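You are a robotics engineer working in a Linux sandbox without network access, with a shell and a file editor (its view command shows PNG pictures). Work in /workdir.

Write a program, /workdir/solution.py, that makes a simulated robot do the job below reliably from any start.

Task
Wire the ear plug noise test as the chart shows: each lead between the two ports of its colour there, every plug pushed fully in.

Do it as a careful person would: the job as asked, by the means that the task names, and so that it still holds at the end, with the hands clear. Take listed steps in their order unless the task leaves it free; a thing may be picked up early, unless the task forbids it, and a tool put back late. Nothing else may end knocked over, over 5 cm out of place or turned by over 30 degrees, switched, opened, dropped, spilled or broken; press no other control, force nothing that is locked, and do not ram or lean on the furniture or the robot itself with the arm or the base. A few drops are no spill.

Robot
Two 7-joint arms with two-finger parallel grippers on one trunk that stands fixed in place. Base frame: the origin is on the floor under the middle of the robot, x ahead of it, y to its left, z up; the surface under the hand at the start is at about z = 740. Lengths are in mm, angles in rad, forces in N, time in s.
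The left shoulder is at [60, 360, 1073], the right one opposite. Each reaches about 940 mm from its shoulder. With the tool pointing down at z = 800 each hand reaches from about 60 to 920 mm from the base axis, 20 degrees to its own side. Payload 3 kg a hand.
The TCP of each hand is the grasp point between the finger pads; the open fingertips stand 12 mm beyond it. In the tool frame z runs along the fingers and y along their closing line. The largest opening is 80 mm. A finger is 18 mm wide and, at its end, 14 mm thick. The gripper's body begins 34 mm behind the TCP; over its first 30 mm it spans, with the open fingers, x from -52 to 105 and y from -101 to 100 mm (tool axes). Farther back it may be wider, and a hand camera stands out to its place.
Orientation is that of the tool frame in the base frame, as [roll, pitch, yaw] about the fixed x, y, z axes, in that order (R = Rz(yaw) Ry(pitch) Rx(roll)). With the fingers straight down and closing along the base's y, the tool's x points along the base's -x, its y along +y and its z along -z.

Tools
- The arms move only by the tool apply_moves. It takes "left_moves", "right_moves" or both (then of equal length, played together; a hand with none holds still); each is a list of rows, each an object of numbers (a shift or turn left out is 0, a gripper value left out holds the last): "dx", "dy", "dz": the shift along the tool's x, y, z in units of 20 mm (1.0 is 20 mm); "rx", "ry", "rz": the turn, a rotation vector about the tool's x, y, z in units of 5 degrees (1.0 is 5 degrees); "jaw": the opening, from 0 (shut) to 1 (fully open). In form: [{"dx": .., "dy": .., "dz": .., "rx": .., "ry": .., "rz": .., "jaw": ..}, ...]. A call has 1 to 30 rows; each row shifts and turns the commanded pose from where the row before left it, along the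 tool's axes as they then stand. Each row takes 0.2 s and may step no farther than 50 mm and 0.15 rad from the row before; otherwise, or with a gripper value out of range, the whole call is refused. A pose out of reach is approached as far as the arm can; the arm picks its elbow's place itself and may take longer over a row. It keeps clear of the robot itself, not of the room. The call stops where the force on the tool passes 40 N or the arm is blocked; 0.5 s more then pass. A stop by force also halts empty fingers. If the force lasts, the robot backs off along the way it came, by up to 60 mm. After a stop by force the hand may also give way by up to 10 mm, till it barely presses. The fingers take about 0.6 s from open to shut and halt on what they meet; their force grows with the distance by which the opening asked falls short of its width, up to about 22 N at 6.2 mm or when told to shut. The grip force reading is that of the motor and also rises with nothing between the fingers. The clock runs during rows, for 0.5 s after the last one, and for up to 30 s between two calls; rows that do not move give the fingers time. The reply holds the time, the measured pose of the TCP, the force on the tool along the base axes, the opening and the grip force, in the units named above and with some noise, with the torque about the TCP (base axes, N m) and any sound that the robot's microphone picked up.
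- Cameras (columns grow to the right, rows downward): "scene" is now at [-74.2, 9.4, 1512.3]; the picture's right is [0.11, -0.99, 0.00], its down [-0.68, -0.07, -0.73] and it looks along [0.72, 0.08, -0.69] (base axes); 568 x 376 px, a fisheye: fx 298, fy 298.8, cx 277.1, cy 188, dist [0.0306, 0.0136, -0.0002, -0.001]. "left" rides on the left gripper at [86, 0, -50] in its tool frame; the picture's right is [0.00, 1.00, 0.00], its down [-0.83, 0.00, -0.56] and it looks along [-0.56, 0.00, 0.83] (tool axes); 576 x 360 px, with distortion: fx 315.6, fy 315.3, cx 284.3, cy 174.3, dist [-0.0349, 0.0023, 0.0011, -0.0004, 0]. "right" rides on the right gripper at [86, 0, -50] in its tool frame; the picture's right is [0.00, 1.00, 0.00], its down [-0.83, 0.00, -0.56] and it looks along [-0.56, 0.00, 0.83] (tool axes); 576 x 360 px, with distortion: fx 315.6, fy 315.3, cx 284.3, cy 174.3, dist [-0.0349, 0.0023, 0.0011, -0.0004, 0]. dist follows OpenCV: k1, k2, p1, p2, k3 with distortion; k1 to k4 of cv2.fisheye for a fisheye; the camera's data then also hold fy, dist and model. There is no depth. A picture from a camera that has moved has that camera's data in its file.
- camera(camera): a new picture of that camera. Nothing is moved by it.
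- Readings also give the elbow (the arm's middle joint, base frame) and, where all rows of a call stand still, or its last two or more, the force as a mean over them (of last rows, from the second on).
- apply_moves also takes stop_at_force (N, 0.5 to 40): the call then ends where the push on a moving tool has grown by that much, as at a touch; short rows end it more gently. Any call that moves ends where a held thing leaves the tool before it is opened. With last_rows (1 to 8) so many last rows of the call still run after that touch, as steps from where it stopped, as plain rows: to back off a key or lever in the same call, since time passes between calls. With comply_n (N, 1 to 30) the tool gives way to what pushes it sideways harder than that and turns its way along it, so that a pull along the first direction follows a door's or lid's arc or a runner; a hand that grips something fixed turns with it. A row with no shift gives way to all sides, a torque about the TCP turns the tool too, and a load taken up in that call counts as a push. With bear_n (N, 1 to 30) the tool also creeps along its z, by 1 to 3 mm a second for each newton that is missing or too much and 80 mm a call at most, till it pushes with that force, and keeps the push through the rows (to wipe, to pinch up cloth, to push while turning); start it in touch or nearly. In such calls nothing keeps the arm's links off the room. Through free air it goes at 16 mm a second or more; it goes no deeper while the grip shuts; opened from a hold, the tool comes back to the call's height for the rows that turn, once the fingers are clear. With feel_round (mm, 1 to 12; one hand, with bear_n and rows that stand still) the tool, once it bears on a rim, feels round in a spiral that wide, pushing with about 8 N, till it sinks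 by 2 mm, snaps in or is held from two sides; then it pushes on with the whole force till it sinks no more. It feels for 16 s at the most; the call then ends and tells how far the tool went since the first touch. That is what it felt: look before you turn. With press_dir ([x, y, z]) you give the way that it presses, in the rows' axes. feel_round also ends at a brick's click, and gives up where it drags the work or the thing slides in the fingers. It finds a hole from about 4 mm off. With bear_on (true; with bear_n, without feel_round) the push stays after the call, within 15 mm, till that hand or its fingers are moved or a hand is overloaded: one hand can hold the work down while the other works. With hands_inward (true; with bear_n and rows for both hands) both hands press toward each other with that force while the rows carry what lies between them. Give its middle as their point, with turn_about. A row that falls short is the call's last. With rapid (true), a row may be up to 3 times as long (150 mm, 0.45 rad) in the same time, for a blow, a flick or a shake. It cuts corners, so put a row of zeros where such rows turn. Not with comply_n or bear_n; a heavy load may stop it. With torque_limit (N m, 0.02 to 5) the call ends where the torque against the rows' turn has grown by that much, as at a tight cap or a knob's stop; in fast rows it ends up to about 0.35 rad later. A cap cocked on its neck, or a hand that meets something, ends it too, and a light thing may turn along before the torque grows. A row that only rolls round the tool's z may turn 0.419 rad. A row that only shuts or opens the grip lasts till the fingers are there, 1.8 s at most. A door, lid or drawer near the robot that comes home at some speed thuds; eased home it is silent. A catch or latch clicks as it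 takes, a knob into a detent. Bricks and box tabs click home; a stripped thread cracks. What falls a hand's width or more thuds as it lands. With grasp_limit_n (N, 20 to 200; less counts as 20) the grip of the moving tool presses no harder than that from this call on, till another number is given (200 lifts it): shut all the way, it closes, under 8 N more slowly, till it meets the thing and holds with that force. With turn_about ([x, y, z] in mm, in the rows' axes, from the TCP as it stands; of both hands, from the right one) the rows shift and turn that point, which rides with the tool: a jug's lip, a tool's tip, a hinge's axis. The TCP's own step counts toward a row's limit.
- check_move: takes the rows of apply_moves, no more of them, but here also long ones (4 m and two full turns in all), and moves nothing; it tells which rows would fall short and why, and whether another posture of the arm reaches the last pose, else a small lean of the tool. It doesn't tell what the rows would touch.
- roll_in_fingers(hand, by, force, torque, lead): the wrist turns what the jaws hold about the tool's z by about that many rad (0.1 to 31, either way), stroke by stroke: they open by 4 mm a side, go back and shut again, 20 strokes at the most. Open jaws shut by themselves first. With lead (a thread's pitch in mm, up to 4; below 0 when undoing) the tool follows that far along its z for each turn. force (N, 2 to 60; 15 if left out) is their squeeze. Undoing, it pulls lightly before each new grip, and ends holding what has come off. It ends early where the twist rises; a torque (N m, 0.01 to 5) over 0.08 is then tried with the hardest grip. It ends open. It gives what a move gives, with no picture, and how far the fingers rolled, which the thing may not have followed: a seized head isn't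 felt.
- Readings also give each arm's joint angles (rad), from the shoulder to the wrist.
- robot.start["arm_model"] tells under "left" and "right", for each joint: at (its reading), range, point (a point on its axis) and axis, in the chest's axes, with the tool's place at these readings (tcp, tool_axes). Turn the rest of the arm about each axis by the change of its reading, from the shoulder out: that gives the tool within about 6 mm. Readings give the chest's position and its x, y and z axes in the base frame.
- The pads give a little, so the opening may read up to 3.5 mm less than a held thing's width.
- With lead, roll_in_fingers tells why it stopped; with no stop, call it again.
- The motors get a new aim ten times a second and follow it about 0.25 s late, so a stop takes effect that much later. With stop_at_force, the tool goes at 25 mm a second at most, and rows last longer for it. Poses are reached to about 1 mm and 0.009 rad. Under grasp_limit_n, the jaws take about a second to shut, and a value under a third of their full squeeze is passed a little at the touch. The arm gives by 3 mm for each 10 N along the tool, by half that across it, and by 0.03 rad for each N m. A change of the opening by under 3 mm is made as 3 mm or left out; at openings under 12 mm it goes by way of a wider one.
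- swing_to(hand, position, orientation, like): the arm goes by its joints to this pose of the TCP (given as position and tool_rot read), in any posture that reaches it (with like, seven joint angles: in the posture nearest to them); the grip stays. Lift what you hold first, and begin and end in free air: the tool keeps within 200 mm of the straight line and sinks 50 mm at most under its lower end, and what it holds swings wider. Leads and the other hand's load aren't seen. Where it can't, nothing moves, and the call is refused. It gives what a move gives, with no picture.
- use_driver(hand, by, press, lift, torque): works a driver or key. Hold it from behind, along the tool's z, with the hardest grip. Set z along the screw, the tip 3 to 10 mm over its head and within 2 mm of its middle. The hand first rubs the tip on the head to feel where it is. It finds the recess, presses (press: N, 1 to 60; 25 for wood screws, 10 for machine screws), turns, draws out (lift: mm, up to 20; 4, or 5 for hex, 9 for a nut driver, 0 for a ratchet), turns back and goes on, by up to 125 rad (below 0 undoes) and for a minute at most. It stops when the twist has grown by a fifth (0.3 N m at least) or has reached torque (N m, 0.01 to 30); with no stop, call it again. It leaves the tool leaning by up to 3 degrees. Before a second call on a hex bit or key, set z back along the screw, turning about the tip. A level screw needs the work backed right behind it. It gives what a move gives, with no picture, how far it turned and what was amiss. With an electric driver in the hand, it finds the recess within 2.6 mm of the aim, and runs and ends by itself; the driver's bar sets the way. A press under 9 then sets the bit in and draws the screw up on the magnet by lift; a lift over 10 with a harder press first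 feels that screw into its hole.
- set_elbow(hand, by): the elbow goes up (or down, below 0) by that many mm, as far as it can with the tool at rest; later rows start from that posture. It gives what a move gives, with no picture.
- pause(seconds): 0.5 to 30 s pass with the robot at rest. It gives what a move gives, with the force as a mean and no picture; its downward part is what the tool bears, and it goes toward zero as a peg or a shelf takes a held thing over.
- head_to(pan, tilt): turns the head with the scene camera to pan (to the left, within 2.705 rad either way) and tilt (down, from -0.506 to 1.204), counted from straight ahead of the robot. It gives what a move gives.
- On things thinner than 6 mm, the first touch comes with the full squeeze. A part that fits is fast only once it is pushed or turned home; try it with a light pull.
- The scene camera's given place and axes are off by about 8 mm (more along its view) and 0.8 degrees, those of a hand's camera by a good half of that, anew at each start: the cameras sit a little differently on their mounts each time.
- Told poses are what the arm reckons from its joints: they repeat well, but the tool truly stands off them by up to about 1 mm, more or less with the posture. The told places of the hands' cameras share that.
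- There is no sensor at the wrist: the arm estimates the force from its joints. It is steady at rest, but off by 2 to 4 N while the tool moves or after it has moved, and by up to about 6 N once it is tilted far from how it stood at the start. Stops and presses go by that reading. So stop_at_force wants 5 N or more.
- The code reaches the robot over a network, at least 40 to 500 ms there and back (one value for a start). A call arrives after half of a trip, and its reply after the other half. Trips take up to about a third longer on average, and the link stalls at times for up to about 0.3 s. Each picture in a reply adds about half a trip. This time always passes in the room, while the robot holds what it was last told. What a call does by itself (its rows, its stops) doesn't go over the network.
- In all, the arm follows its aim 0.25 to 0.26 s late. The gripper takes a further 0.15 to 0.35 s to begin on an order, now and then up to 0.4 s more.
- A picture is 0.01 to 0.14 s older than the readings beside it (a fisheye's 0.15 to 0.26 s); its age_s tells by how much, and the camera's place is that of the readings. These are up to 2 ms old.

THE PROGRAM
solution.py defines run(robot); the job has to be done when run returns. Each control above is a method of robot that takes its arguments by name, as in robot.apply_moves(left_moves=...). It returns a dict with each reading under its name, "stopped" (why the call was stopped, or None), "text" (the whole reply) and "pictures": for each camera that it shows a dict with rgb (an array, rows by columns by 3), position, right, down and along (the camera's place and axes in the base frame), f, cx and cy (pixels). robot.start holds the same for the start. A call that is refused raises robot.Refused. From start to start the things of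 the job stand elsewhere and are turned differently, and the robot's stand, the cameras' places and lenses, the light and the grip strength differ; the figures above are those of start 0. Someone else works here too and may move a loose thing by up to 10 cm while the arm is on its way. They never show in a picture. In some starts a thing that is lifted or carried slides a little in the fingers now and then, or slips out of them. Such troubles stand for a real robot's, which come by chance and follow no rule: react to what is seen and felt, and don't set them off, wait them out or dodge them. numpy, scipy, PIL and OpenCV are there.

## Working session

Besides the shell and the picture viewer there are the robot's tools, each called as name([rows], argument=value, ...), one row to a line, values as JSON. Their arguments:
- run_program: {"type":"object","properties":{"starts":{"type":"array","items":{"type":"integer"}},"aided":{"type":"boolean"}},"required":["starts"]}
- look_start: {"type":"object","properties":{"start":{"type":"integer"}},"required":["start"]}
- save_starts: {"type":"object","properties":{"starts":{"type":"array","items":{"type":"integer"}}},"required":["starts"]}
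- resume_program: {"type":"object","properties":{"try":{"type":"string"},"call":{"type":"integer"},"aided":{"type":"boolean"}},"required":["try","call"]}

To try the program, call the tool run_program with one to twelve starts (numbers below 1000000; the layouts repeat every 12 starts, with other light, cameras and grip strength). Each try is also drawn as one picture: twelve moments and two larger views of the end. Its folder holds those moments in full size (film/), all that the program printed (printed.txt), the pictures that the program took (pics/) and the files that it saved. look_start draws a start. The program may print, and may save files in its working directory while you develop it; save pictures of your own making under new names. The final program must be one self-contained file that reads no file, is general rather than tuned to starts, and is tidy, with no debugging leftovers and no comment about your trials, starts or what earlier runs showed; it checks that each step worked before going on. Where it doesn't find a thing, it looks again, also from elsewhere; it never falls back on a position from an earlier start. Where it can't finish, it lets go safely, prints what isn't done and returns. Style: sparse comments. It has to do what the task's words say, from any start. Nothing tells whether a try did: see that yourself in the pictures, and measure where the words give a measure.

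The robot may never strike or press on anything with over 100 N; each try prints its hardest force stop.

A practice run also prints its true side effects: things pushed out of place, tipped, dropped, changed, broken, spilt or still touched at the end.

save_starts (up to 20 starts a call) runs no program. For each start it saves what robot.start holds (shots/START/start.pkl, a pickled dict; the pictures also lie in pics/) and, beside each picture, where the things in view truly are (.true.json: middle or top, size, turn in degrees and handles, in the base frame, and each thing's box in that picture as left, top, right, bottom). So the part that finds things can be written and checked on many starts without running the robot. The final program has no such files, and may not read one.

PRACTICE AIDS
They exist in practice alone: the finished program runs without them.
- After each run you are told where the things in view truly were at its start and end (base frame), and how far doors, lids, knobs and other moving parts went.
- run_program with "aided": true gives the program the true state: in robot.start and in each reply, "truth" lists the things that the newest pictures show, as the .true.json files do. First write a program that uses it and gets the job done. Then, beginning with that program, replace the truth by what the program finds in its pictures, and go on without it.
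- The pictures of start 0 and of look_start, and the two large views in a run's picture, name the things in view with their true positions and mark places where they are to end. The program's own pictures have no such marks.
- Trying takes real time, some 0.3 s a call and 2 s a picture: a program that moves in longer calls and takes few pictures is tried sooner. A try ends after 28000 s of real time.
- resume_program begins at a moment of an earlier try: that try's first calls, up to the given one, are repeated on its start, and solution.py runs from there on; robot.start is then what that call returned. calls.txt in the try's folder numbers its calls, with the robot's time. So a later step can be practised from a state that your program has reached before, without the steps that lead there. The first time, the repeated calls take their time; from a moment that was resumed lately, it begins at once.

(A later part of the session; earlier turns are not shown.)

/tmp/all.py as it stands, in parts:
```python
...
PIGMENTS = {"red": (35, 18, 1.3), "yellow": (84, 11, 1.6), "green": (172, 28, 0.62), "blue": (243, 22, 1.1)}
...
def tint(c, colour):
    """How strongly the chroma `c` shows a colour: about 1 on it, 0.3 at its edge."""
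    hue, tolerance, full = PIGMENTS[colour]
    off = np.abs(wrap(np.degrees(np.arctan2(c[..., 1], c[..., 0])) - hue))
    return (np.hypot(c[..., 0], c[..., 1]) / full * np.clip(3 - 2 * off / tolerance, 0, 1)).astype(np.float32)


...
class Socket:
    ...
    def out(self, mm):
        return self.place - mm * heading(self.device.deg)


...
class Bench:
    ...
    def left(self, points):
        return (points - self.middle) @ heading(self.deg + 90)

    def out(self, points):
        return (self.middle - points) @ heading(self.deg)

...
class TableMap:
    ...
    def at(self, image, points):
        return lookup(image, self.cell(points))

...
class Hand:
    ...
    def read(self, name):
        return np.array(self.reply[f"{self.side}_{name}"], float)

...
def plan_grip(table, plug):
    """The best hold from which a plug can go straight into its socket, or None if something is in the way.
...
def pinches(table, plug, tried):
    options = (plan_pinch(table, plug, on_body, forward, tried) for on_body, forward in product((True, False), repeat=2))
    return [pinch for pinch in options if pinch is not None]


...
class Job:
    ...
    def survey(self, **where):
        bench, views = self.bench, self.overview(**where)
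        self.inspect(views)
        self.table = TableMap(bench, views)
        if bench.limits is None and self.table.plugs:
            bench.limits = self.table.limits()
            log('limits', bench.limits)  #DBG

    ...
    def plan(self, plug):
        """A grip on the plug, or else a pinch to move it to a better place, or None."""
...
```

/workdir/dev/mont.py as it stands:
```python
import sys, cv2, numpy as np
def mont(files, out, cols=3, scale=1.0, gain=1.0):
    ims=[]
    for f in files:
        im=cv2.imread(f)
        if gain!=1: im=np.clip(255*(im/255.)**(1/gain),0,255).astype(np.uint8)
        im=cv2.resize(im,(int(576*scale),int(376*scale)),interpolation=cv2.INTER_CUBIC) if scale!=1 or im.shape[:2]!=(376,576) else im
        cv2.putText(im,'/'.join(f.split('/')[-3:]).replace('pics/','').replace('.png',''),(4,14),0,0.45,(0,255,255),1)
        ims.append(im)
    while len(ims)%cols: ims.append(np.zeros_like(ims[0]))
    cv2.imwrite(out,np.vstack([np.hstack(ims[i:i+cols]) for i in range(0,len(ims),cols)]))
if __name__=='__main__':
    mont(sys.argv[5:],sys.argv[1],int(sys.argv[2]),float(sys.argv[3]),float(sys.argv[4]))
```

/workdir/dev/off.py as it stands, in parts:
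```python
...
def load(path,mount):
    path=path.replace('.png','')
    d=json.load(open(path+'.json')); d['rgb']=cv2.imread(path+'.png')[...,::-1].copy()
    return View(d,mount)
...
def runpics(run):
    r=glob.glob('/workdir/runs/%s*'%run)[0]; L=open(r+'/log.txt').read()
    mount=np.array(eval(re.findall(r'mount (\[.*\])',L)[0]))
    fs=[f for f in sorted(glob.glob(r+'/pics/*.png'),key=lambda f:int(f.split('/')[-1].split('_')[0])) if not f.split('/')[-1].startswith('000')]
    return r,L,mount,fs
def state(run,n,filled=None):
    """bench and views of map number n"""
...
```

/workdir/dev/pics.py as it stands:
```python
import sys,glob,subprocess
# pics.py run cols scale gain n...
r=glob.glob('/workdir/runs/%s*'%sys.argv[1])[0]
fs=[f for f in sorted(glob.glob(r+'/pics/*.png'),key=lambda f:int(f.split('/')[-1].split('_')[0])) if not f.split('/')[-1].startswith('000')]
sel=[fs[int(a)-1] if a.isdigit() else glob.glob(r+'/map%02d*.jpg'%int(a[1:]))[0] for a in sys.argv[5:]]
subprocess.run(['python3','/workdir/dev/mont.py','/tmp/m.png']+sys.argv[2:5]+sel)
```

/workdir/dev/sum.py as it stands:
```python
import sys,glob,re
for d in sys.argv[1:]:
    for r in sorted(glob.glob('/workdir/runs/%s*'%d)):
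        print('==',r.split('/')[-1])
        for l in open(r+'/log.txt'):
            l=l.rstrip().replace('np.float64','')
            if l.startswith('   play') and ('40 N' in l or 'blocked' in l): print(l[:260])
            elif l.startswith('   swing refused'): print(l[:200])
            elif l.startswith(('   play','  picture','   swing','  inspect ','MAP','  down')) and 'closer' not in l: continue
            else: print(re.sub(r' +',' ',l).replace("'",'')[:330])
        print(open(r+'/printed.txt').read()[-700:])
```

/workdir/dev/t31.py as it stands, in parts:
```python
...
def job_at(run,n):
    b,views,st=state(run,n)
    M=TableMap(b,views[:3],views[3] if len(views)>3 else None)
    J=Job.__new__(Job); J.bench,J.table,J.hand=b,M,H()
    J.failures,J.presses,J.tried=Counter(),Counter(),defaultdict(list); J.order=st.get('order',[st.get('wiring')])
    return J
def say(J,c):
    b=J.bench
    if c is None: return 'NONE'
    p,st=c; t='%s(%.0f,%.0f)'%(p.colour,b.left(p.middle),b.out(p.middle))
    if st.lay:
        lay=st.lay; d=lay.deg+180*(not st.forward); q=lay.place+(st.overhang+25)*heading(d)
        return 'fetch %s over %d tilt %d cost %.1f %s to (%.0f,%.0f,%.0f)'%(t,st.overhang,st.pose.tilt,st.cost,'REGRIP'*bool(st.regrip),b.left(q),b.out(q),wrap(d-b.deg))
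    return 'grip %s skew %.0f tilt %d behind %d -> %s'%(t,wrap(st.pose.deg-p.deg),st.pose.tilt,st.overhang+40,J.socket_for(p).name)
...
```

```bash
cd /workdir; cat dev/t31.py; cat src/e_map.py | sed -n 95,281p
```

```text
# what would the job choose at these maps?  t31.py run n n ...
exec(open('/workdir/dev/off.py').read())
import time
class H:
    def can_reach(self,p): return True
def job_at(run,n):
    b,views,st=state(run,n)
    M=TableMap(b,views[:3],views[3] if len(views)>3 else None)
    J=Job.__new__(Job); J.bench,J.table,J.hand=b,M,H()
    J.failures,J.presses,J.tried=Counter(),Counter(),defaultdict(list); J.order=st.get('order',[st.get('wiring')])
    return J
def say(J,c):
    b=J.bench
    if c is None: return 'NONE'
    p,st=c; t='%s(%.0f,%.0f)'%(p.colour,b.left(p.middle),b.out(p.middle))
    if st.lay:
        lay=st.lay; d=lay.deg+180*(not st.forward); q=lay.place+(st.overhang+25)*heading(d)
        return 'fetch %s over %d tilt %d cost %.1f %s to (%.0f,%.0f,%.0f)'%(t,st.overhang,st.pose.tilt,st.cost,'REGRIP'*bool(st.regrip),b.left(q),b.out(q),wrap(d-b.deg))
    return 'grip %s skew %.0f tilt %d behind %d -> %s'%(t,wrap(st.pose.deg-p.deg),st.pose.tilt,st.overhang+40,J.socket_for(p).name)
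if __name__=='__main__':
  ims=[]
  for a in sys.argv[1:]:
    if '_' in a: run=a; continue
    t=time.time(); J=job_at(run,int(a)); c=J.choose(); b,M=J.bench,J.table
    print(run,a,' '.join('%s(%.0f,%.0f)%s%s'%(p.colour[0],b.left(p.middle),b.out(p.middle),'?'*(not p.score),'E%d'%M.enclosed(p) if M.enclosed(p) else '') for p in M.plugs),'|',''.join(k[0] for k in J.order),say(J,c),'%.1fs'%(time.time()-t))
    im=drawmap(M); I=lambda p: tuple(int(round(x)) for x in M.cell(p))
    for g in M.loops.values(): im[(g>0)&(g<1.5)]=(255,0,255)
    if c and c[1].lay:
        st=c[1]; d=st.lay.deg+180*(not st.forward); q=st.lay.place+(st.overhang+25)*heading(d)
        cv2.circle(im,I(st.pose.place),8,(255,0,255),2); cv2.arrowedLine(im,I(q-25*heading(d)),I(q+25*heading(d)),(0,255,255),2)
    cv2.putText(im,run[4:]+' '+a,(150,330),0,0.7,(255,255,255),2); ims.append(im[:340,130:1000])
  save('/tmp/m.png',cv2.resize(tile(ims,2),None,fx=.8,fy=.8,interpolation=cv2.INTER_AREA))
            aloft |= raised > 0.3
        self.plugs = [p for colour in PIGMENTS for p in self.find_plugs(colour)]
        self.gaps = {k: self.gap_to(self.cells_of(k)) for k in PIGMENTS}
        self.gap_aloft, self.gap_busy = self.gap_to(aloft), self.gap_to(np.zeros_like(aloft))
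        wired = [k for k in PIGMENTS if all(s.filled for s in bench.pair(k))]
        self.loops = {k: self.gap_to_hull(np.vstack([self.attached(k)] + [s.place for s in bench.pair(k)])) for k in wired}

    def match(self, layers, heights):
        """Where two of the pictures' layers agree on a thing at one of these heights."""
        matches = []
        for height in heights:
            warped = []
            for view, layer in zip(self.views, layers):
                scale = 1 / (1 - height / (view.eye[2] - TABLE - 3))
                warp = np.column_stack([scale * np.eye(2), (1 - scale) * self.cell(view.eye)])
                warped.append(cv2.warpAffine(layer, warp, layer.shape[::-1], flags=cv2.INTER_LINEAR | cv2.WARP_INVERSE_MAP))
            matches.append(np.sort(warped, 0)[-2])
        return np.max(matches, 0)

    def cell(self, points):
        return np.stack([self.bench.left(points), self.bench.out(points)], -1) - self.corner

    def at(self, image, points):
        return lookup(image, self.cell(points))

    def draw(self, mask, points):
        cv2.fillConvexPoly(mask, cv2.convexHull(np.round(self.cell(points)).astype(np.int32)), 1)

    def hidden(self, view):
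        mask = np.zeros(self.points.shape[:2], np.uint8)
        for block in self.bench.blocks():
            rays = block.corners() - view.eye
            self.draw(mask, view.eye + rays * ((TABLE - view.eye[2]) / np.minimum(rays[:, 2], -20))[:, None])
        return cv2.dilate(mask, np.ones((5, 5), np.uint8)) > 0

    def footprint(self, plugs):
        mask = np.zeros(self.points.shape[:2], np.uint8)
        for plug in plugs:
            kind = self.bench.pair(plug.colour)[0].kind
            for back, front, half in ((-BODY / 2, BODY / 2, kind.radius), (-BODY / 2 - RELIEF, BODY / 2 + kind.pin, 3.5)):
                self.draw(mask, lattice(plug.middle, heading(plug.deg), [back, front],
                                        heading(plug.deg + 90), [-half, half]).reshape(-1, 3))
        return mask > 0

    def trail(self, points, width):
        mask = np.zeros(self.seen.shape, np.uint8)
        return cv2.polylines(mask, [np.round(self.cell(points)).astype(np.int32)], False, 1, width) > 0

    def coloured(self, colour):
        labels, _ = ndimage.label(self.tints[colour] > 0.24, np.ones((3, 3)))
        return (np.bincount(labels.ravel()) > 25)[labels] & (labels > 0)

    def cells_of(self, colour):
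        plugs = [p for p in self.plugs if p.colour == colour]
        return np.any([self.coloured(colour), self.footprint(plugs)] + [self.trail(p.cable, 2) for p in plugs], 0)

    def attached(self, colour):
        """Points of a wired lead, without stray specks of its colour."""
        labels, _ = ndimage.label(self.gaps[colour] < 12)
        return self.points[(self.gaps[colour] == 0) & (np.bincount(labels.ravel())[labels] > 2000)]

    @staticmethod
    def gap_to(mask):
        return np.minimum(cv2.distanceTransform((~mask).astype(np.uint8), cv2.DIST_L2, 5), 500)

    def gap_to_plugs(self, but=None):
        return self.gap_to(self.footprint([p for p in self.plugs if but is None or p.middle is not but.middle]))

    def gap_to_hull(self, points):
        mask = np.zeros(self.seen.shape, np.uint8)
        self.draw(mask, points)
        return self.gap_to(mask > 0)

    def gap_to_loops(self, colour):
        """Distance from the wired leads that this one is too short to be linked with, and from what they enclose."""
        return np.min([np.full(self.seen.shape, 500, np.float32)]
                      + [gap for k, gap in self.loops.items() if self.bench.span(k, colour) > 130], 0)

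    def enclosed(self, plug):
        """How many points of a plug's cable lie in or behind such a loop: they must be drawn out from under it."""
        inside = self.at(self.gap_to_loops(plug.colour), np.vstack([plug.middle, plug.cable[:55]])) < 2
        return inside.nonzero()[0].max() + 1 if inside.any() else 0

    def gap(self, but=None):
        """Distance of each cell from the nearest lead, leaving out the one of colour `but`."""
        return np.min([g for colour, g in self.gaps.items() if colour != but], 0)

    def limits(self):
        """The least and the greatest (left, out) for laying a plug: somewhat beyond the leads, but short of the table's edges."""
        cells = self.cell(np.vstack([self.lead(p.colour) for p in self.plugs] + [s.out(60) for s in self.bench.sockets]))
        (near, inner), (far, outer) = cells.min(0).astype(int), cells.max(0).astype(int)
        shades = np.array([view.sample(view.log, self.points) for view in self.sources])

        def steps(axis):
            contrast = np.abs(ndimage.correlate1d(shades, np.repeat([0.25, 0, -0.25], [4, 9, 4]), axis))
            return np.where(self.seen, np.take_along_axis(contrast, self.source[None], 0)[0], 1)

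        def room(profile, most):
            return np.argmax(np.append(profile[10:most], 1) > 0.25)

        front, ends = np.percentile(steps(1)[:, near:far], 70, 1), np.percentile(steps(2)[inner + 40:outer], 70, 0)
        return (self.corner + (near - room(ends[near::-1], 70), inner),
                self.corner + (far + room(ends[far:], 150), outer + room(front[outer:], 70)))

    def with_arches(self, colours):
        """The map as it will be once these leads hang from their sockets."""
        table = copy(self)
        table.bench, table.gaps, table.loops = deepcopy(self.bench), dict(self.gaps), dict(self.loops)
        for colour in colours:
            arch = self.bench.arch(colour)
            band = self.trail(arch, 20)
            table.gaps[colour] = np.minimum(self.gaps.get(colour, np.inf), self.gap_to(band))
            table.gap_busy, table.loops[colour] = np.minimum(table.gap_busy, table.gaps[colour]), self.gap_to_hull(arch)
            table.gap_aloft = np.minimum(table.gap_aloft, self.gap_to(band & (self.bench.out(self.points) < 135)))
            for socket in table.bench.pair(colour):
                socket.filled = True
        return table

    def without(self, colour):
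        table = copy(self)
        table.plugs = [p for p in self.plugs if p.colour != colour]
        table.gaps = {k: gap for k, gap in self.gaps.items() if k != colour}
        return table

    def mate(self, plug):
        return next((p for p in self.plugs if p.colour == plug.colour and p.middle is not plug.middle), None)

    def lead(self, colour):
        """Points of a loose lead, 1 mm apart."""
        cables = [np.vstack([p.middle, p.cable[:75]]) for p in self.plugs if p.colour == colour]
        return np.vstack([c[:-1] + f * np.diff(c, axis=0) for c in cables for f in (0, 0.25, 0.5, 0.75)])

    def lies_on(self, top, colour):
        points = self.lead(colour)
        return (self.at(self.tints[top], points) > np.maximum(self.at(self.tints[colour], points), 0.25)).sum() >= 3

    def hangs_at(self, colour):
        """Where a lead with a plug out of sight runs over the table's edge, or None."""
        known = sum(p.colour == colour and p.score > 0 for p in self.plugs) + sum(s.filled for s in self.bench.pair(colour))
        points = self.points[self.coloured(colour) & (np.abs(self.bench.margin(self.points) + 11) < 3)]
        return points[len(points) // 2] if known < 2 and len(points) > 8 else None

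    def find_plugs(self, colour):
        pair = self.bench.pair(colour)
        rows, cols = peaks(cv2.GaussianBlur(np.clip(self.tints[colour] / 0.6, 0, 1), (0, 0), 4.5), 21, 0.42)
        found = []
        for r, k in zip(rows[:7], cols[:7]):
            if self.seen[r, k]:
                found.append(fit_plug(self.sources[self.source[r, k]], colour, self.points[r, k], pair[0].kind.radius))
        plugs = []
        for middle, deg, score in sorted(found, key=lambda f: -f[2]):
            if score > 0.42 and self.bench.margin(middle) > -22 and all(np.linalg.norm(middle - p.middle) > 11 for p in plugs):
                plugs.append(Plug(colour, middle, deg, score, self.trace(colour, middle, deg)))
        seated = [s for s in pair if s.filled]
        if len(plugs) + len(seated) == 1:
            plugs += self.hidden_plug(colour, [plugs[0].middle] * 2 if plugs else [seated[0].out(50), seated[0].out(90)])
        return plugs[:len(pair) - len(seated)]

    def hidden_plug(self, colour, start):
        """Follows a lead from its known end as far as it shows; gives a list of the plug supposed to be there."""
        shown = self.coloured(colour)
        way, disc = self.gap_to(shown) < 9, cv2.getStructuringElement(cv2.MORPH_ELLIPSE, (9, 9))
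        front = reached = self.trail(np.array(start), 50) & way
        length = 0
        while front.any():
            last, front = front, (cv2.dilate(reached.astype(np.uint8), disc) > 0) & way & ~reached
            reached, length = reached | front, length + 4
        if length < 60:
            return []
        cable = self.points[shown & reached]
        end = cable[np.linalg.norm(cable - self.points[last][0], axis=1).argmin()]
        deg = bearing(end - cable[np.linalg.norm(cable - end, axis=1) < 25].mean(0))
        cable = self.trace(colour, end + (BODY / 2 + RELIEF) * heading(deg), deg)
        return [Plug(colour, end, deg, 0, cable[8:], max(CABLE_LENGTH - 30 - length, 0))] if len(cable) > 14 else []

    def trace(self, colour, middle, deg):
        """Points of the cable, 4 mm apart, from the end of a plug's relief on."""
        image = cv2.GaussianBlur(np.minimum(self.tints[colour], 0.8), (0, 0), 1.0)
        deg, turns, ahead = deg + 180, np.arange(-30, 31, 2.0), np.arange(3.0, 16.0, 2.0)
        path, blind = [at_height(middle + (BODY / 2 + RELIEF) * heading(deg), TABLE + CABLE_RADIUS)], 0
        while len(path) < CABLE_LENGTH / 4 and blind < 6:
            support = self.at(image, path[-1] + heading(deg + turns)[:, None] * ahead[:, None]).mean(1)
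            best = np.argmax(support - 0.002 * np.abs(turns))
            deg += turns[best]
            path.append(path[-1] + 4 * heading(deg))
            blind = 0 if self.at(image, path[-1]) > 0.15 else blind + 1
        return np.array(path[:len(path) - blind])
```

```bash
cd /workdir; cat > dev/t40.py <<'E'
__name__='x'
exec(open('/workdir/dev/t31.py').read())
run=sys.argv[1]
for n in map(int,sys.argv[2:]):
    J=job_at(run,n); b,M=J.bench,J.table
    _,_,st=state(run,n); J.tried=defaultdict(list,st['tried'])
    print('map',n,'order',st['order'],'tried',{k:len(v) for k,v in J.tried.items()})
    for p in M.plugs:
        if p.colour!=st['order'][0]: continue
        print('  ',p.colour,b.left(p.middle).round(),b.out(p.middle).round(),round(p.deg),'%.2f'%p.score,len(p.cable),'grip',plan_grip(M,p) is not None,[(round(h.overhang),h.forward,round(float(h.cost),1)) for h in pinches(M,p,J.tried[p.colour])])
        h=J.plan(p); print('   ->',say(J,(p,h) if h else None), None if h is None else (b.left(h.pose.place).round(),b.out(h.pose.place).round(),M.at(M.gaps[p.colour],h.pose.place)))
E
python3 dev/t40.py 041_start128 9 10 11 12 13 14 15 16 2>&1 | cut -c1-250
```

```text
map 9 order ['red', 'blue', 'green', 'yellow'] tried {'red': 4, 'yellow': 0, 'green': 0, 'blue': 0}
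   red 269.0 133.0 26 0.64 98 grip False [(48, True, 2.0), (48, False, 2.0)]
   -> fetch red(269,133) over 48 tilt 8 cost 2.7  to (177,65,37) (np.float64(198.0), np.float64(150.0), array(0., dtype=float32))
map 10 order ['red', 'blue', 'green', 'yellow'] tried {'red': 4, 'yellow': 0, 'green': 0, 'blue': 0}
   red 269.0 134.0 24 0.70 98 grip False []
   -> NONE None
map 11 order ['red', 'blue', 'green', 'yellow'] tried {'red': 5, 'yellow': 0, 'green': 0, 'blue': 0}
   red 268.0 133.0 24 0.64 98 grip False [(48, True, 3.6), (48, False, 3.6)]
   -> fetch red(268,133) over 48 tilt 8 cost 4.3  to (177,65,37) (np.float64(198.0), np.float64(150.0), array(0., dtype=float32))
map 12 order ['red', 'blue', 'green', 'yellow'] tried {'red': 5, 'yellow': 0, 'green': 0, 'blue': 0}
   red 270.0 134.0 24 0.67 98 grip False []
   -> NONE None
map 13 order ['red', 'blue', 'green', 'yellow'] tried {'red': 6, 'yellow': 0, 'green': 0, 'blue': 0}
   red 269.0 133.0 25 0.65 98 grip False [(48, True, 5.0), (48, False, 5.0)]
   -> fetch red(269,133) over 48 tilt 8 cost 5.8  to (177,65,37) (np.float64(198.0), np.float64(150.0), array(0., dtype=float32))
map 14 order ['red', 'blue', 'green', 'yellow'] tried {'red': 6, 'yellow': 0, 'green': 0, 'blue': 0}
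   red 270.0 133.0 24 0.67 98 grip False []
   -> NONE None
map 15 order ['red', 'blue', 'green', 'yellow'] tried {'red': 7, 'yellow': 0, 'green': 0, 'blue': 0}
   red 269.0 133.0 26 0.64 98 grip False [(48, True, 6.8), (48, False, 6.8)]
   -> fetch red(269,133) over 48 tilt 8 cost 7.5  to (177,65,37) (np.float64(198.0), np.float64(150.0), array(0., dtype=float32))
map 16 order ['red', 'blue', 'green', 'yellow'] tried {'red': 7, 'yellow': 0, 'green': 0, 'blue': 0}
   red 270.0 134.0 24 0.70 98 grip False []
   -> NONE None
```

```bash
cd /workdir; python3 dev/sum.py 041_start123 | grep -v "ring off\|push back\|shut in\|inspect\|^ push \[" | cut -c1-200 | sed -n '38,200p'
```

```text
 grip red -172.0 116.0 -133 skew 0 tilt 31 behind 27 -> level meter RIGHT back 0
 held [ 0.9 1.6 -1. ] 0.66
 held [ 0.9 2. -0.5] 0.55
 held [ 1.6 1.9 -0.5] 0.68
 poke 0 0 depth 7.8 side 0.0 up -0.5
 pushed level meter RIGHT slid 18.9 short 0.0 F [-10.1 -0.9 6.8]
 STALL in travel
 level meter [637.3 8.7 779.9] -45.1
 press in level meter RIGHT [ 5. -0.5 0. ]
 pushed level meter RIGHT snap slid -0.1 short 0.0 F [-5.2 -0.1 3.5]
options [(r, 270, 154, 54, 1, 0), (y, -122, 165, -132, 1, 0), (y, 336, 200, 46, 1, 0), (g, 186, 166, 45, 1, 0), (g, -274, 146, -134, 1, 0), (b, -222, 135, -105, 0, 0)]
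 grip red 258.0 154.0 53 skew 0 tilt 31 behind 27 -> test ears RIGHT back 0
 held [ 1.8 1.7 -1.8] 0.62
 held [-0.3 1.4 -1.8] 0.63
 held [ 1.6 1.6 -1.9] 0.64
 poke 0 0 depth 8.2 side 0.1 up -0.1
 pushed test ears RIGHT snap slid 0.1 short 0.0 F [-3.5 3.3 0.1]
options [(y, -122, 165, -131, 0, 0), (y, 336, 200, 46, 0, 0), (g, -275, 146, -134, 1, 0), (g, 187, 166, 42, 1, 0), (b, -223, 134, -105, 0, 0)]
 lay blue at (-183, 194, -128) regrip
 pinch -219.0 137.0 deg -105 tilt 0 open 22 over -20 fwd True cost 1.0
 regrip: off [ 0.6 -0.4 0.4]
 grip blue -171.0 196.0 -128 skew -23 tilt 31 behind 27 -> level meter LEFT back 0
 held [ 7. 2. -1.3] 0.52
 held [ 8. 1.7 -1.2] 0.53
 held [ 7.4 2. -0.3] 0.39
 poke 0 0 depth 7.7 side 0.3 up -0.3
 pushed level meter LEFT snap slid -0.5 short 0.0 F [-5.6 0.3 1.3]
options [(y, -122, 166, -126, 0, 0), (y, 336, 200, 45, 0, 0), (g, 188, 167, 41, 0, 0), (g, -272, 146, -138, 0, 0)]
 lay green at (-224, 166, -110) regrip
 pinch -269.0 146.0 deg -138 tilt 0 open 19 over -20 fwd True cost -1.0
 regrip: off [0. 0.1 0.5]
 grip green -213.0 172.0 -110 skew 28 tilt 31 behind 27 -> level meter POWER back 0
 held [12.3 1.7 -1. ] 0.62
 held [13.5 1.7 -0.8] 0.67
 held [14.2 1.6 -0.7] 0.64
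 poke 0 0 depth -1.0 side -0.5 up 0.0
 again depth -1.2 True F [-2.9 2.2 0.6]
 poke 0 -2.5 depth -1.5 side -0.3 up -1.0
 again depth -1.5 True F [-3.5 2. 1.5]
 poke 0 2.5 depth -0.9 side 0.5 up -0.6
 again depth -0.9 True F [-2.9 1.3 1.7]
 poke 0 -5 depth -1.3 side -0.2 up -0.3
 again depth -1.2 True F [-2.3 0.3 0.2]
 poke 2.2 -1.2 depth 1.1 side 0.9 up -0.2
 again depth 1.9 True F [-3.8 2.4 1.3]
 poke -2.2 -1.2 depth -1.3 side 0.3 up -0.3
 again depth -1.2 True F [-3.8 2. 1.4]
 trouble with plug in hand: the hand did not get to where it was sent
SETBACK the hand did not get to where it was sent
options [(y, 336, 200, 46, 0, 0), (y, -122, 166, -127, 0, 0), (g, 204, 169, 48, 0, 0), (g, -175, 15, -71, 0, 0)]
 lay green at (-237, 110, -130)
 pinch -155.0 56.0 deg -49 tilt 24 open 25 over 20 fwd True cost 2.6
options [(y, 336, 200, 46, 0, 0), (y, -121, 167, -124, 0, 0), (g, 219, 174, 43, 0, 0), (g, -233, 108, -124, 0, 0)]
 grip green -223.0 111.0 -124 skew 0 tilt 31 behind 27 -> level meter POWER back 0
 held [ 1.7 1.5 -0.6] 0.70
 held [ 1.5 1.7 -0.6] 0.64
 held [ 1.6 1.9 -0.6] 0.72
 poke 0 0 depth 4.5 side -0.1 up -0.3
 again depth 5.2 False F [-2.6 1.2 0.2]
 pushed level meter POWER snap slid 0.5 short 0.0 F [-5.7 2.6 1. ]
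options [(y, 336, 200, 45, 0, 0), (y, -122, 167, -125, 0, 0), (g, 207, 175, 54, 0, 0)]
 lay green at (201, 145, 27) regrip
 pinch 202.0 176.0 deg 53 tilt 0 open 19 over -20 fwd True cost 1.3
 regrip: off [-0. -0.3 0.6]
 grip green 189.0 148.0 27 skew -26 tilt 31 behind 27 -> battery pack POWER back 0
 held [-3.4 1.7 -0.7] 0.65
 held [-4.2 2. -0.6] 0.62
 held [-2.1 1.7 -0.7] 0.64
 poke 0 0 depth 3.4 side -0.5 up -0.7
 again depth 5.3 False F [-2.7 1.3 0.6]
 rock
 pushed battery pack POWER snap slid 0.6 short 0.0 F [-1.7 1.5 1.3]
options [(y, 335, 200, 46, 0, 0), (y, -122, 167, -126, 0, 0)]
 lay yellow at (-8, 109, -74) regrip
 pinch -133.0 165.0 deg -140 tilt 0 open 24 over -35 fwd True cost 0.1
 regrip: off [ 0.1 -0.1 0.5]
 grip yellow -3.0 120.0 -74 skew 51 tilt 31 behind 27 -> level meter TONE back 0
 held [-0.3 1.9 3. ] 0.28
 held [-21.4 4.2 2.2] 0.32
 held [-0.1 1.7 1.9] 0.32
 trouble with plug in hand: the yellow plug has slipped in the fingers
SETBACK the yellow plug has slipped in the fingers
options [(y, 357, 198, 29, 0, 0), (y, -9, 99, -69, 0, 0)]
 grip yellow -5.0 110.0 -68 skew 0 tilt 31 behind 27 -> level meter TONE back 0
 held [-16.8 4. 1.6] 0.35
 held [-5.9 2.5 2.1] 0.39
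 held [-2.1 1.6 2.4] 0.34
 trouble with plug in hand: the hand did not get to where it was sent
SETBACK the hand did not get to where it was sent
options [(y, 360, 200, 22, 0, 0), (y, -5, 115, -74, 0, 0)]
 grip yellow -0.0 124.0 -73 skew 0 tilt 31 behind 27 -> level meter TONE back 0
 held [-2.2 2.3 1.7] 0.30
 held [-18.1 3.9 2.4] 0.34
 held [-7. 2.3 2.2] 0.35
 trouble with plug in hand: the yellow plug has slipped in the fingers
SETBACK the yellow plug has slipped in the fingers
options [(y, 360, 201, 19, 0, 0), (y, -2, 115, -74, 0, 0)]
 lay yellow at (15, 130, -77) regrip
 pinch 2.0 124.0 deg -73 tilt 0 open 19 over -14 fwd True cost 1.6
 regrip: off [ 0.4 -0.8 0.4]
 grip yellow 21.0 140.0 -77 skew -3 tilt 31 behind 27 -> level meter TONE back 0
 held [-7.4 2.3 2. ] 0.27
 held [-22.1 3.7 2.8] 0.34
 held [-7. 1.8 3. ] 0.32
 trouble with plug in hand: the yellow plug has slipped in the fingers
SETBACK the yellow plug has slipped in the fingers
options [(y, 357, 205, 23, 0, 0), (y, -9, 112, -71, 0, 0)]
 grip yellow 345.0 210.0 23 skew 0 tilt 31 behind 27 -> speaker INPUT back 0
 held [-4.9 1.9 -1.3] 0.75
 poke 0 0 depth 6.3 side 0.1 up -1.0
 pushed speaker INPUT snap slid 1.5 short 0.0 F [-6.4 1.7 -2.2]
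options [(y, -11, 113, -67, 0, 0)]
 grip yellow -7.0 125.0 -68 skew 0 tilt 31 behind 27 -> level meter TONE back 0
 held [-4.2 2.1 0.5] 0.64
 held [-3.7 2.1 0.5] 0.65
 held [-3.9 1.8 0.9] 0.62
 poke 0 0 depth 2.1 side -0.0 up -0.3
 again depth 2.7 True F [-3.1 2.4 1. ]
 poke 0 -2.5 depth 1.7 side -0.2 up -0.7
 again depth 1.7 True F [-3.1 1.7 1.1]
 poke 0 2.5 depth 2.7 side 0.7 up -0.5
 again depth 6.5 False F [-10.6 2.4 -1.7]
 pushed level meter TONE snap slid 0.5 short 0.0 F [-3.7 2.3 -0.7]
Setback: the fingers met something above the table
Setback: the hand did not get to where it was sent
Setback: the yellow plug has slipped in the fingers
Setback: the hand did not get to where it was sent
Setback: the yellow plug has slipped in the fingers
Setback: the yellow plug has slipped in the fingers
All eight plugs are seated.
```

```bash
cd /workdir; python3 dev/pokes.py 041 | cut -c1-200; grep -h "passed its limit" runs/041_start1{20,22,26,27,29,30,31}/log.txt | cut -c1-120
```

```text
041_123  blue    ears LEFT t31 held   4.9  1.6 -1.3 | (0,0) -0.3>-0.1  (0,-2.5) 0.2>2.0 | rocks 0 z -3.1 y 0.3 snap
041_130  blue   meter LEFT t24 held  -4.6  0.7 -0.5 | (0,0) 2.6>9.6 | rocks 0 z -0.9 y 0.8 NO snap
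041_131  blue   meter LEFT t24 held  -8.0  0.6  3.7 | (0,0) 3.1>7.7 | rocks 1 z -1.4 y 0.4 NO snap
041_120  blue   meter LEFT t24 held  -2.8 -0.6  1.4 | (0,0) 3.4>10.3 | rocks 0 z -0.5 y 1.1 NO snap
041_129  blue   meter LEFT t31 held  -1.5 -0.5  0.4 | (0,0) 6.9 | rocks 0 z -1.1 y 0.4 NO snap
041_124  blue   meter LEFT t31 held  -0.3  1.0 -0.4 | (0,0) 7.6 | rocks 0 z -1.1 y 0.6 NO snap
041_126  blue    ears LEFT t31 held  -1.9  1.4  0.3 | (0,0) 8.0 | rocks 1 z 0.2 y 0.3 snap
041_124  green  eter POWER t31 held  -9.9  1.2  4.5 | (0,0) -1.9>-1.8  (0,-2.5) 0.4>2.2 | rocks 0 z -3.0 y 0.2 snap
041_123  green  eter POWER t31 held  12.3  1.7 -1.0 | (0,0) -1.0>-1.2  (0,-2.5) -1.5>-1.5  (0,2.5) -0.9>-0.9  (0,-5) -1.3>-1.2  (2.2,-1.2) 1.1>1.9  (-2.2,-1.2) -1.3>-1.2 | rocks 0 z 0.0 y 0.0 
041_121  green  pack POWER t31 held  -9.3 -0.4  2.5 | (0,0) -0.5>1.0  (0,-2.5) -2.3>-0.2 | rocks 1 z -2.4 y 0.8 snap
041_124  green  pack POWER t31 held  -0.1  0.7 -1.9 | (0,0) 0.2>0.2  (0,-2.5) 3.8>4.3  (0,2.5) 0.5>0.5  (0,-5) 2.2>3.7  (2.2,-1.2) 0.6>0.7  (-2.2,-1.2) 0.7>1.3  (2.2,1.2) 0.6>0.6  (-2.2,1.2) 0.4>0.4  
041_130  green  pack POWER t31 held   1.0  0.1  0.3 | (0,0) 1.5>3.2  (0,-2.5) -0.7>-0.6  (0,2.5) -0.4>-0.3  (0,-5) -0.5>-0.5  (2.2,-1.2) -0.4>-0.3  (-2.2,-1.2) -0.4>-0.5  (2.2,1.2) -0.3>2.0 | rocks 0 
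041_122  green  eter POWER t31 held   6.4  1.4  0.5 | (0,0) 2.8>3.4  (0,-2.5) 2.7>3.4  (0,2.5) -0.5>-0.4  (0,-5) 1.5>2.0  (2.2,-1.2) -0.4>-0.2  (-2.2,-1.2) 0.1>0.1  (2.2,1.2) -0.1>0.1  (-2.2,1.2) 0.3>
041_125  green  eter POWER t31 held  -1.2  0.9  1.1 | (0,0) 3.1>4.3  (0,-2.5) 1.2>3.2 | rocks 0 z -2.1 y 0.7 snap
041_123  green  pack POWER t31 held  -3.4  1.7 -0.7 | (0,0) 3.4>5.3 | rocks 1 z -0.5 y 0.6 snap
041_121  red    eter RIGHT t31 held   1.3 -0.8  0.8 | (0,0) -3.4>3.3 | rocks 1 z -0.8 y 0.5 snap
041_122  red    ears RIGHT t24 held  -4.9  1.5  1.4 | (0,0) 1.9>7.9 | rocks 1 z -0.1 y 2.2 snap
041_130  red    eter RIGHT t31 held  -0.3  0.3 -0.1 | (0,0) 3.7>9.3 | rocks 0 z -1.9 y 0.5 NO snap
041_123  red    eter RIGHT t31 held   0.9  1.6 -1.0 | (0,0) 7.8 | rocks 0 z -1.2 y 5.5 NO
041_124  red    ears RIGHT t31 held  -1.5  0.9 -0.6 | (0,0) 8.5 | rocks 1 z -0.9 y 0.6 snap
041_121  yellow aker INPUT t31 held  -2.2 -0.2  2.0 | (0,0) 0.9>1.0  (0,-2.5) 4.2>4.7  (0,2.5) 0.8>0.8  (0,-5) 1.0>1.0  (2.2,-1.2) 1.0>1.1  (-2.2,-1.2) 1.2>1.3  (2.2,1.2) 1.3>1.4  (-2.2,1.2) 1.4>1.5  
041_123  yellow meter TONE t31 held  -4.2  2.1  0.5 | (0,0) 2.1>2.7  (0,-2.5) 1.7>1.7  (0,2.5) 2.7>6.5 | rocks 0 z 0.2 y 0.7 snap
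041_126  yellow meter TONE t31 held -11.0  1.7  1.3 | (0,0) 2.3>5.1 | rocks 1 z -1.1 y 0.5 snap
92
   play 1 {} [799.8 400.4 752.4] F [-0.9 -0.4 -0.6] op 16.1 q [ 0.2  1.1 -0.3  1.3  0.4  0.9  1. ]  stopped in row 1 (le
   play 1 {} [478.2 115.5 752.8] F [-1.3 -0.6 -0.9] op 21.2 q [ 0.6  0.5 -0.1  2.4  0.1  0.3 -2.2]  stopped in row 1 (le
   play 1 {} [778.8 235.1 753. ] F [-1.8  0.3  4.6] op 14.8 q [ 0.2  1.  -0.1  1.5  0.2  0.6 -0.3]  stopped in row 1 (le
   play 29 {'stop_at_force': np.int64(26)} [898.7 312.2 790. ] F [-3.1  0.2 -0.1] op 21.8 q [-0.2  1.2  0.4  1.1  0.6  0
   play 1 {} [536.7  99.2 752.5] F [-0.6 -0.4  0.4] op 10.9 q [-0.   0.7  0.5  2.2 -0.7  0.5 -1.5]  stopped in row 1 (le
   play 29 {'stop_at_force': 21} [812.8 152.5 790.2] F [-3.8  0.3  1.2] op 21.4 q [-0.1  1.1  0.5  1.5  0.9  0.  -1.6]  
   play 1 {} [652.  238.9 753.3] F [1.8 0.8 1. ] op 2.3 q [ 0.3  0.7 -0.1  2.1  0.   0.3  0.5]  stopped in row 1 (left h
   play 29 {'stop_at_force': 21} [663.9  96.7 790.9] F [ 0.4  0.5 -2.6] op 22.1 q [-0.7  1.3  1.   1.9 -2.2  0.3  0.9]  
   play 29 {'stop_at_force': np.int64(26)} [565.9 -27.5 790.6] F [-1.6  0.5 -0.4] op 22.3 q [-0.6  1.4  1.1  2.  -2.4  0
   play 29 {'stop_at_force': np.int64(21)} [667.9  93.4 790.9] F [ 2.  -0.3 -2.8] op 22.1 q [-0.7  1.3  1.   1.8 -2.2  0
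   play 29 {'stop_at_force': np.int64(26)} [598.5 -69.1 791.9] F [ 0.3 -0.7  1.4] op 21.6 q [-0.4  1.4  1.1  1.8 -2.3  0
   play 29 {'stop_at_force': np.int64(21)} [705.8  46.6 793. ] F [ 0.4 -0.6  0.5] op 21.4 q [-0.5  1.3  0.9  1.6 -1.9  0
   play 33 {'stop_at_force': np.int64(21)} [711.1  39.4 792.2] F [ 3.3 -1.2  0.2] op 21.6 q [-0.4  1.3  0.9  1.6 -1.9  0
```

```bash
cd /workdir; grep -n "picture\|held\|trouble" runs/041_start123/log.txt | grep -B1 "held\|trouble" | grep -v "^--" | tail -52 | awk '{printf "%s | ", $0} NR%2==0{print ""}' | cut -c1-140; n=$(grep -n "did not get" runs/041_start123/log.txt | head -1 | cut -d: -f1); sed -n $((n-8)),$((n))p runs/041_start123/log.txt | cut -c1-150;  n=$(grep -n "trouble.*did not get" runs/041_start123/log.txt | tail -1 | cut -d: -f1); sed -n $((n-8)),$((n))p runs/041_start123/log.txt | cut -c1-150; grep -n "def fit_held" -A32 src/e_map.py
```

```text
703:  picture 96 left | 704:  held [14.2  1.6 -0.7] 0.64 | 
750:   play 1 {} [547.4 -11.6 791.7] F [0.3 1.5 0.8] op 0.0 q [ 0.3  0.7  0.5  2.2  0.7 -0.3 -0.9]  stopped in row 1 (left hand): the held t
822:  picture 108 left | 823:  held [ 1.7  1.5 -0.6] 0.70 | 
825:  picture 109 left | 826:  held [ 1.5  1.7 -0.6] 0.64 | 
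828:  picture 110 left | 829:  held [ 1.6  1.9 -0.6] 0.72 | 
894:  picture 118 left | 895:  held [-3.4  1.7 -0.7] 0.65 | 
897:  picture 119 left | 898:  held [-4.2  2.  -0.6] 0.62 | 
900:  picture 120 left | 901:  held [-2.1  1.7 -0.7] 0.64 | 
963:  picture 128 left | 964:  held [-0.3  1.9  3. ] 0.28 | 
966:  picture 129 left | 967:  held [-21.4   4.2   2.2] 0.32 | 
969:  picture 130 left | 970:  held [-0.1  1.7  1.9] 0.32 | 
971:  trouble with plug in hand: the yellow plug has slipped in the fingers | 1011:  picture 137 left | 
1012:  held [-16.8   4.    1.6] 0.35 | 1014:  picture 138 left | 
1015:  held [-5.9  2.5  2.1] 0.39 | 1017:  picture 139 left | 
1018:  held [-2.1  1.6  2.4] 0.34 | 1023:  trouble with plug in hand: the hand did not get to where it was sent | 
1063:  picture 146 left | 1064:  held [-2.2  2.3  1.7] 0.30 | 
1066:  picture 147 left | 1067:  held [-18.1   3.9   2.4] 0.34 | 
1069:  picture 148 left | 1070:  held [-7.   2.3  2.2] 0.35 | 
1071:  trouble with plug in hand: the yellow plug has slipped in the fingers | 1122:  picture 157 left | 
1123:  held [-7.4  2.3  2. ] 0.27 | 1125:  picture 158 left | 
1126:  held [-22.1   3.7   2.8] 0.34 | 1128:  picture 159 left | 
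1129:  held [-7.   1.8  3. ] 0.32 | 1130:  trouble with plug in hand: the yellow plug has slipped in the fingers | 
1170:  picture 166 left | 1171:  held [-4.9  1.9 -1.3] 0.75 | 
1229:  picture 172 left | 1230:  held [-4.2  2.1  0.5] 0.64 | 
1232:  picture 173 left | 1233:  held [-3.7  2.1  0.5] 0.65 | 
1235:  picture 174 left | 1236:  held [-3.9  1.8  0.9] 0.62 | 
   play 14 {'stop_at_force': 6} [547.3 -16.6 788.4] F [-0.9  1.9  0.6] op 9.9 q [ 0.3  0.7  0.4  2.2  0.7 -0.3 -0.9]  stopped in row 7 (left hand): TO
  poke -2.2 -1.2 depth -1.3 side 0.3 up -0.3
   play 7 {'stop_at_force': 9} [547.2 -16.8 787.9] F [-1.2  4.1  1.4] op 9.9 q [ 0.3  0.7  0.4  2.2  0.7 -0.3 -0.9]  stopped in row 5 (left hand): TOU
  again depth -1.2 True F [-3.8  2.   1.4]
   play 1 {} [544.7 -14.2 788.3] F [ 0.7  1.8 -0.1] op 9.9 q [ 0.3  0.7  0.5  2.2  0.7 -0.3 -0.9]  
   play 1 {} [547.4 -11.8 790.7] F [0.4 2.  0.1] op 9.9 q [ 0.3  0.7  0.5  2.2  0.7 -0.3 -0.9]  
   play 1 {} [547.5 -10.4 790.8] F [0.1 1.5 0.9] op 9.9 q [ 0.3  0.7  0.5  2.2  0.7 -0.3 -0.9]  
   play 1 {} [547.4 -11.6 791.7] F [0.3 1.5 0.8] op 0.0 q [ 0.3  0.7  0.5  2.2  0.7 -0.3 -0.9]  stopped in row 1 (left hand): the held thing left the 
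  trouble with plug in hand: the hand did not get to where it was sent
  held [-5.9  2.5  2.1] 0.39
   play 3 {} [605.7 129.7 819. ] F [0.3 1.7 0.3] op 10.6 q [-0.2  0.6  0.7  2.3  0.7 -0.2 -1.3]  
  picture 139 left
  held [-2.1  1.6  2.4] 0.34
   play 3 {'stop_at_force': 9} [659.2  91.5 786.9] F [-2.   3.2  3. ] op 10.6 q [-0.1  0.8  0.6  2.   0.7 -0.2 -1.2]  
   play 1 {} [662.3  88.6 786.1] F [-8.9 12.8  0.3] op 10.6 q [-0.   0.8  0.5  2.   0.7 -0.2 -1.2]  
   play 1 {} [663.1  88.  785.6] F [-21.4  19.3   2.3] op 10.6 q [-0.   0.8  0.5  2.   0.7 -0.2 -1.2]  
   play 1 {} [672.1  81.4 791.8] F [-4.3  9.5  4.8] op 11.2 q [-0.   0.8  0.5  2.   0.7 -0.2 -1.2]  
  trouble with plug in hand: the hand did not get to where it was sent
57:def fit_held(view, colour, centre, deg, radius):
58-    """Middle of the rear face of a plug that is seen from behind near `centre`, and the score of that fit."""
59-    arc, steps = np.radians(np.arange(-40, 221, 10)), np.array([0.25, 0.6, 1.1])
60-    spokes = np.outer(np.cos(arc), heading(deg + 90)) + np.outer(np.sin(arc), UP)
61-    rim = spokes[:, None] * (radius + np.concatenate([-steps, steps]))[:, None]
62-    grid = np.array(list(product(range(-4, 5), repeat=3))) @ np.array([4 * heading(deg), 0.8 * heading(deg + 90), UP])
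63-    for scale in (1.0, 0.3, 0.08):
64-        centres = centre + scale * grid
65-        cover = np.clip(tint(view.sample(view.chroma, centres[:, None, None] + rim), colour) / 0.6, 0, 1)
66-        scores = (cover[..., :3] - cover[..., 3:]).mean((1, 2))
67-        centre = centres[scores.argmax()]
68-    return centre, scores.max()
69-
70-
71-class TableMap:
72-    """The leads as they lie before the devices, at 1 mm a cell, from a row of pictures and maybe a `close` one."""
73-
74-    def __init__(self, bench, views, close=None):
75-        self.bench, self.views = bench, views
76-        self.corner = np.array([-520.0, -40.0])
77-        self.points = lattice(bench.point(*self.corner, TABLE + 3), heading(bench.deg + 90), np.arange(1040),
78-                              -heading(bench.deg), np.arange(400))
79-        self.sources = views + ([close] if close else [])
80-        chromas = np.array([view.sample(view.chroma, self.points) for view in self.sources])
81-        shown = np.array([view.shows(self.points) for view in self.sources])
82-        distances = np.array([np.where(seen & ~self.hidden(view), np.linalg.norm(self.points - view.eye, axis=2), np.inf)
83-                              for view, seen in zip(self.sources, shown)])
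84-        self.source, self.seen = distances.argmin(0), np.isfinite(distances.min(0))
85-        c = np.take_along_axis(chromas, self.source[None, ..., None], 0)[0] * self.seen[..., None]
86-        narrow = stand_out(c, 51)
87-        self.tints = {k: np.minimum(tint(narrow, k), tint(c, k)) for k in PIGMENTS}
88-        aloft = np.zeros(self.seen.shape, bool)
89-        for colour in {s.colour for s in bench.sockets if s.filled}:
```

```bash
cd /workdir; python3 dev/pics.py 041_start123 3 1 1.2 128 130 131 137 139 140 146 157 172
```

```text
(no output)
```

View /tmp/m.png

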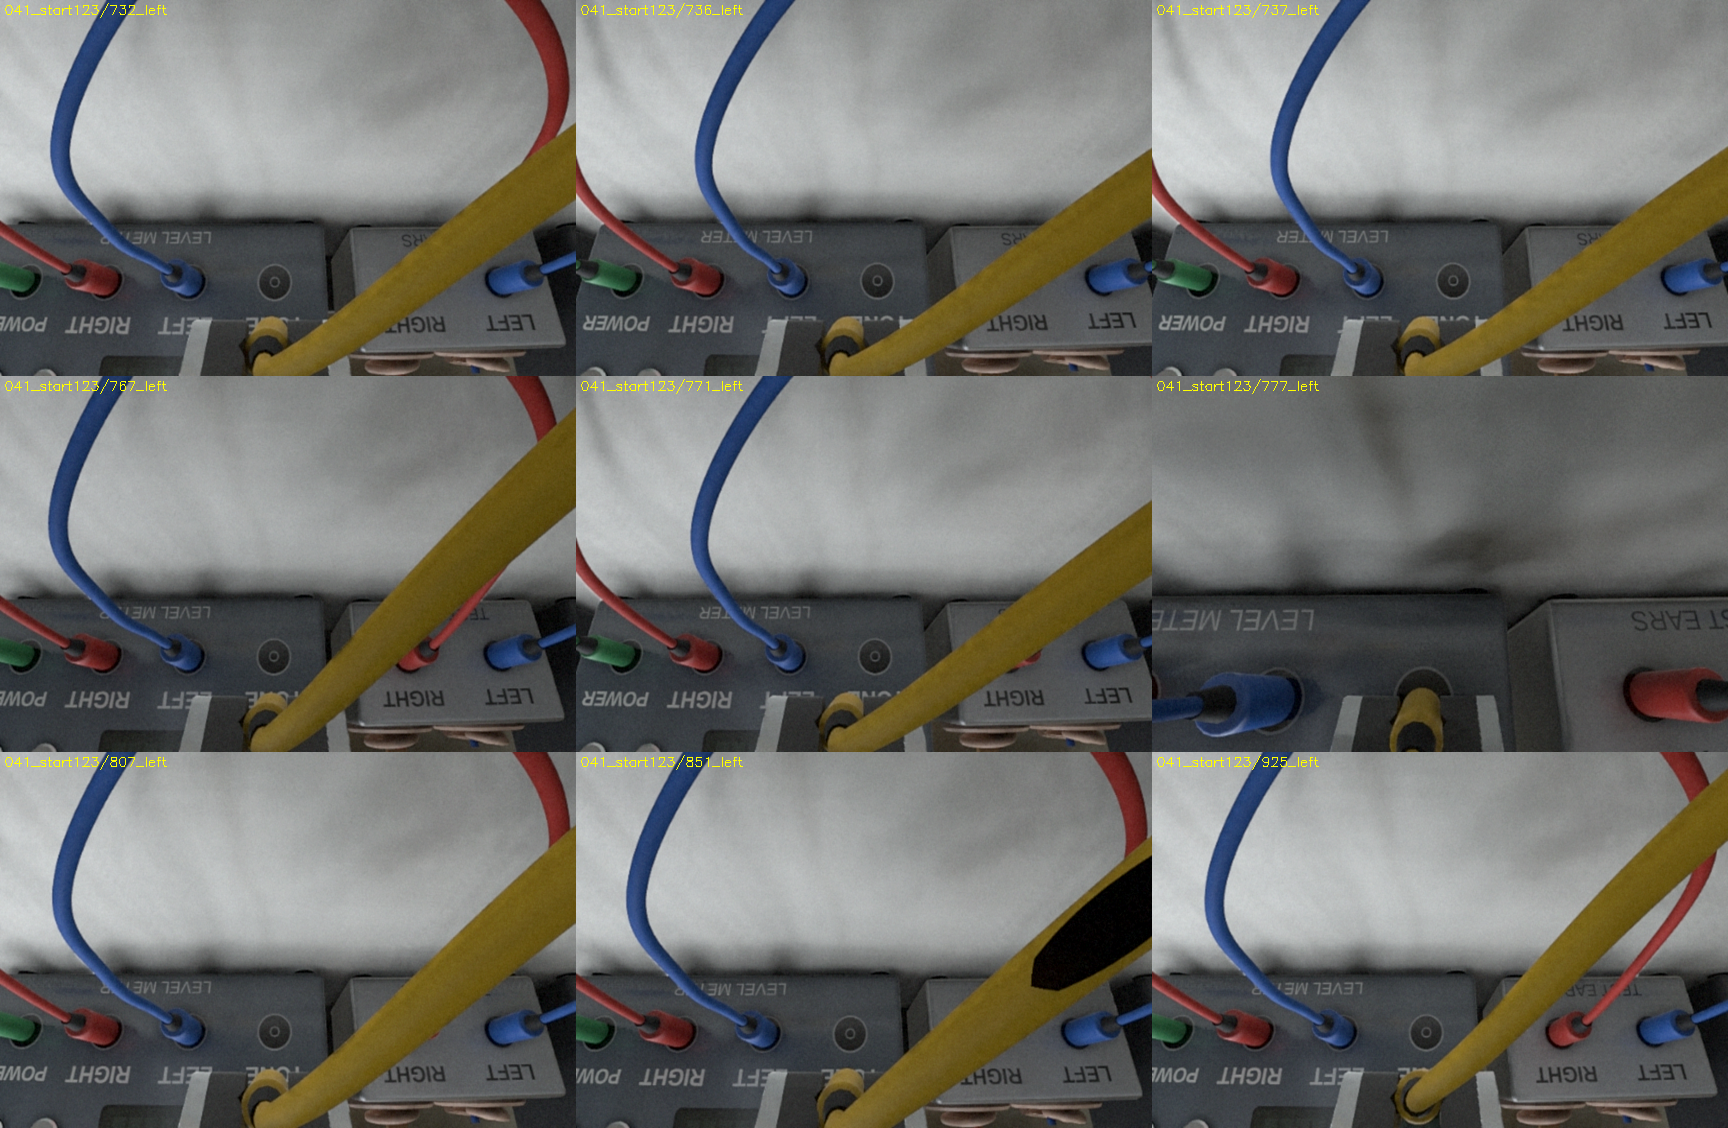

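```bash
cd /workdir; cat > dev/t41.py <<'E'
exec(open('/workdir/dev/off.py').read())
from multiprocessing import Pool
def one(r):
    run=r.split('/')[-1]; out=[]
    r,L,mount,fs=runpics(run); n=0
    for f in sorted(glob.glob(r+'/map*survey.pkl')):
        st=pickle.load(open(f,'rb')); n+=1
        for i in st['views']:
            v=load(fs[i-1],mount)
            for k in PIGMENTS:
                m=(tint(v.chroma,k)>0.4).astype(np.uint8)
                m=cv2.morphologyEx(m,cv2.MORPH_OPEN,cv2.getStructuringElement(cv2.MORPH_ELLIPSE,(11,11)))
                lab,c=ndimage.label(m)
                a=np.bincount(lab.ravel())[1:].max() if c else 0
                if a>900: out.append((run,f.split('/')[-1][:5],i,k,int(a)))
    return n,out
rs=sorted(glob.glob('/workdir/runs/041*')+glob.glob('/workdir/runs/037*'))
with Pool(6) as p: R=p.map(one,rs)
print(sum(r[0] for r in R))
for n,o in R:
    for x in o: print(x)
E
nproc; time python3 dev/t41.py | tail -40
```

```text
2multiprocessing.pool.RemoteTraceback: 
"""
Traceback (most recent call last):
  File "/workdir/dev/t41.py", line 5, in one
    r,L,mount,fs=runpics(run); n=0
                 ~~~~~~~^^^^^
  File "<string>", line 46, in runpics
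IndexError: list index out of range
"""

The above exception was the direct cause of the following exception:

Traceback (most recent call last):
  File "/workdir/dev/t41.py", line 18, in <module>
    with Pool(6) as p: R=p.map(one,rs)
                         ~~~~~^^^^^^^^
IndexError: list index out of range

real	0m22.589s
user	0m42.738s
sys	0m0.991s
```

```bash
cd /workdir; sed -i "s/^rs=.*/rs=[r for r in sorted(glob.glob('\/workdir\/runs\/041*')+glob.glob('\/workdir\/runs\/037*')) if '119' not in r]/; s/Pool(6)/Pool(2)/" dev/t41.py; time python3 dev/t41.py | tail -40
```

```text
339
('037_start114', 'map19', 75, 'green', 5084)
('037_start114', 'map19', 76, 'green', 7019)
('037_start114', 'map19', 77, 'green', 6141)
real	0m21.932s
user	0m41.415s
sys	0m0.750s
```

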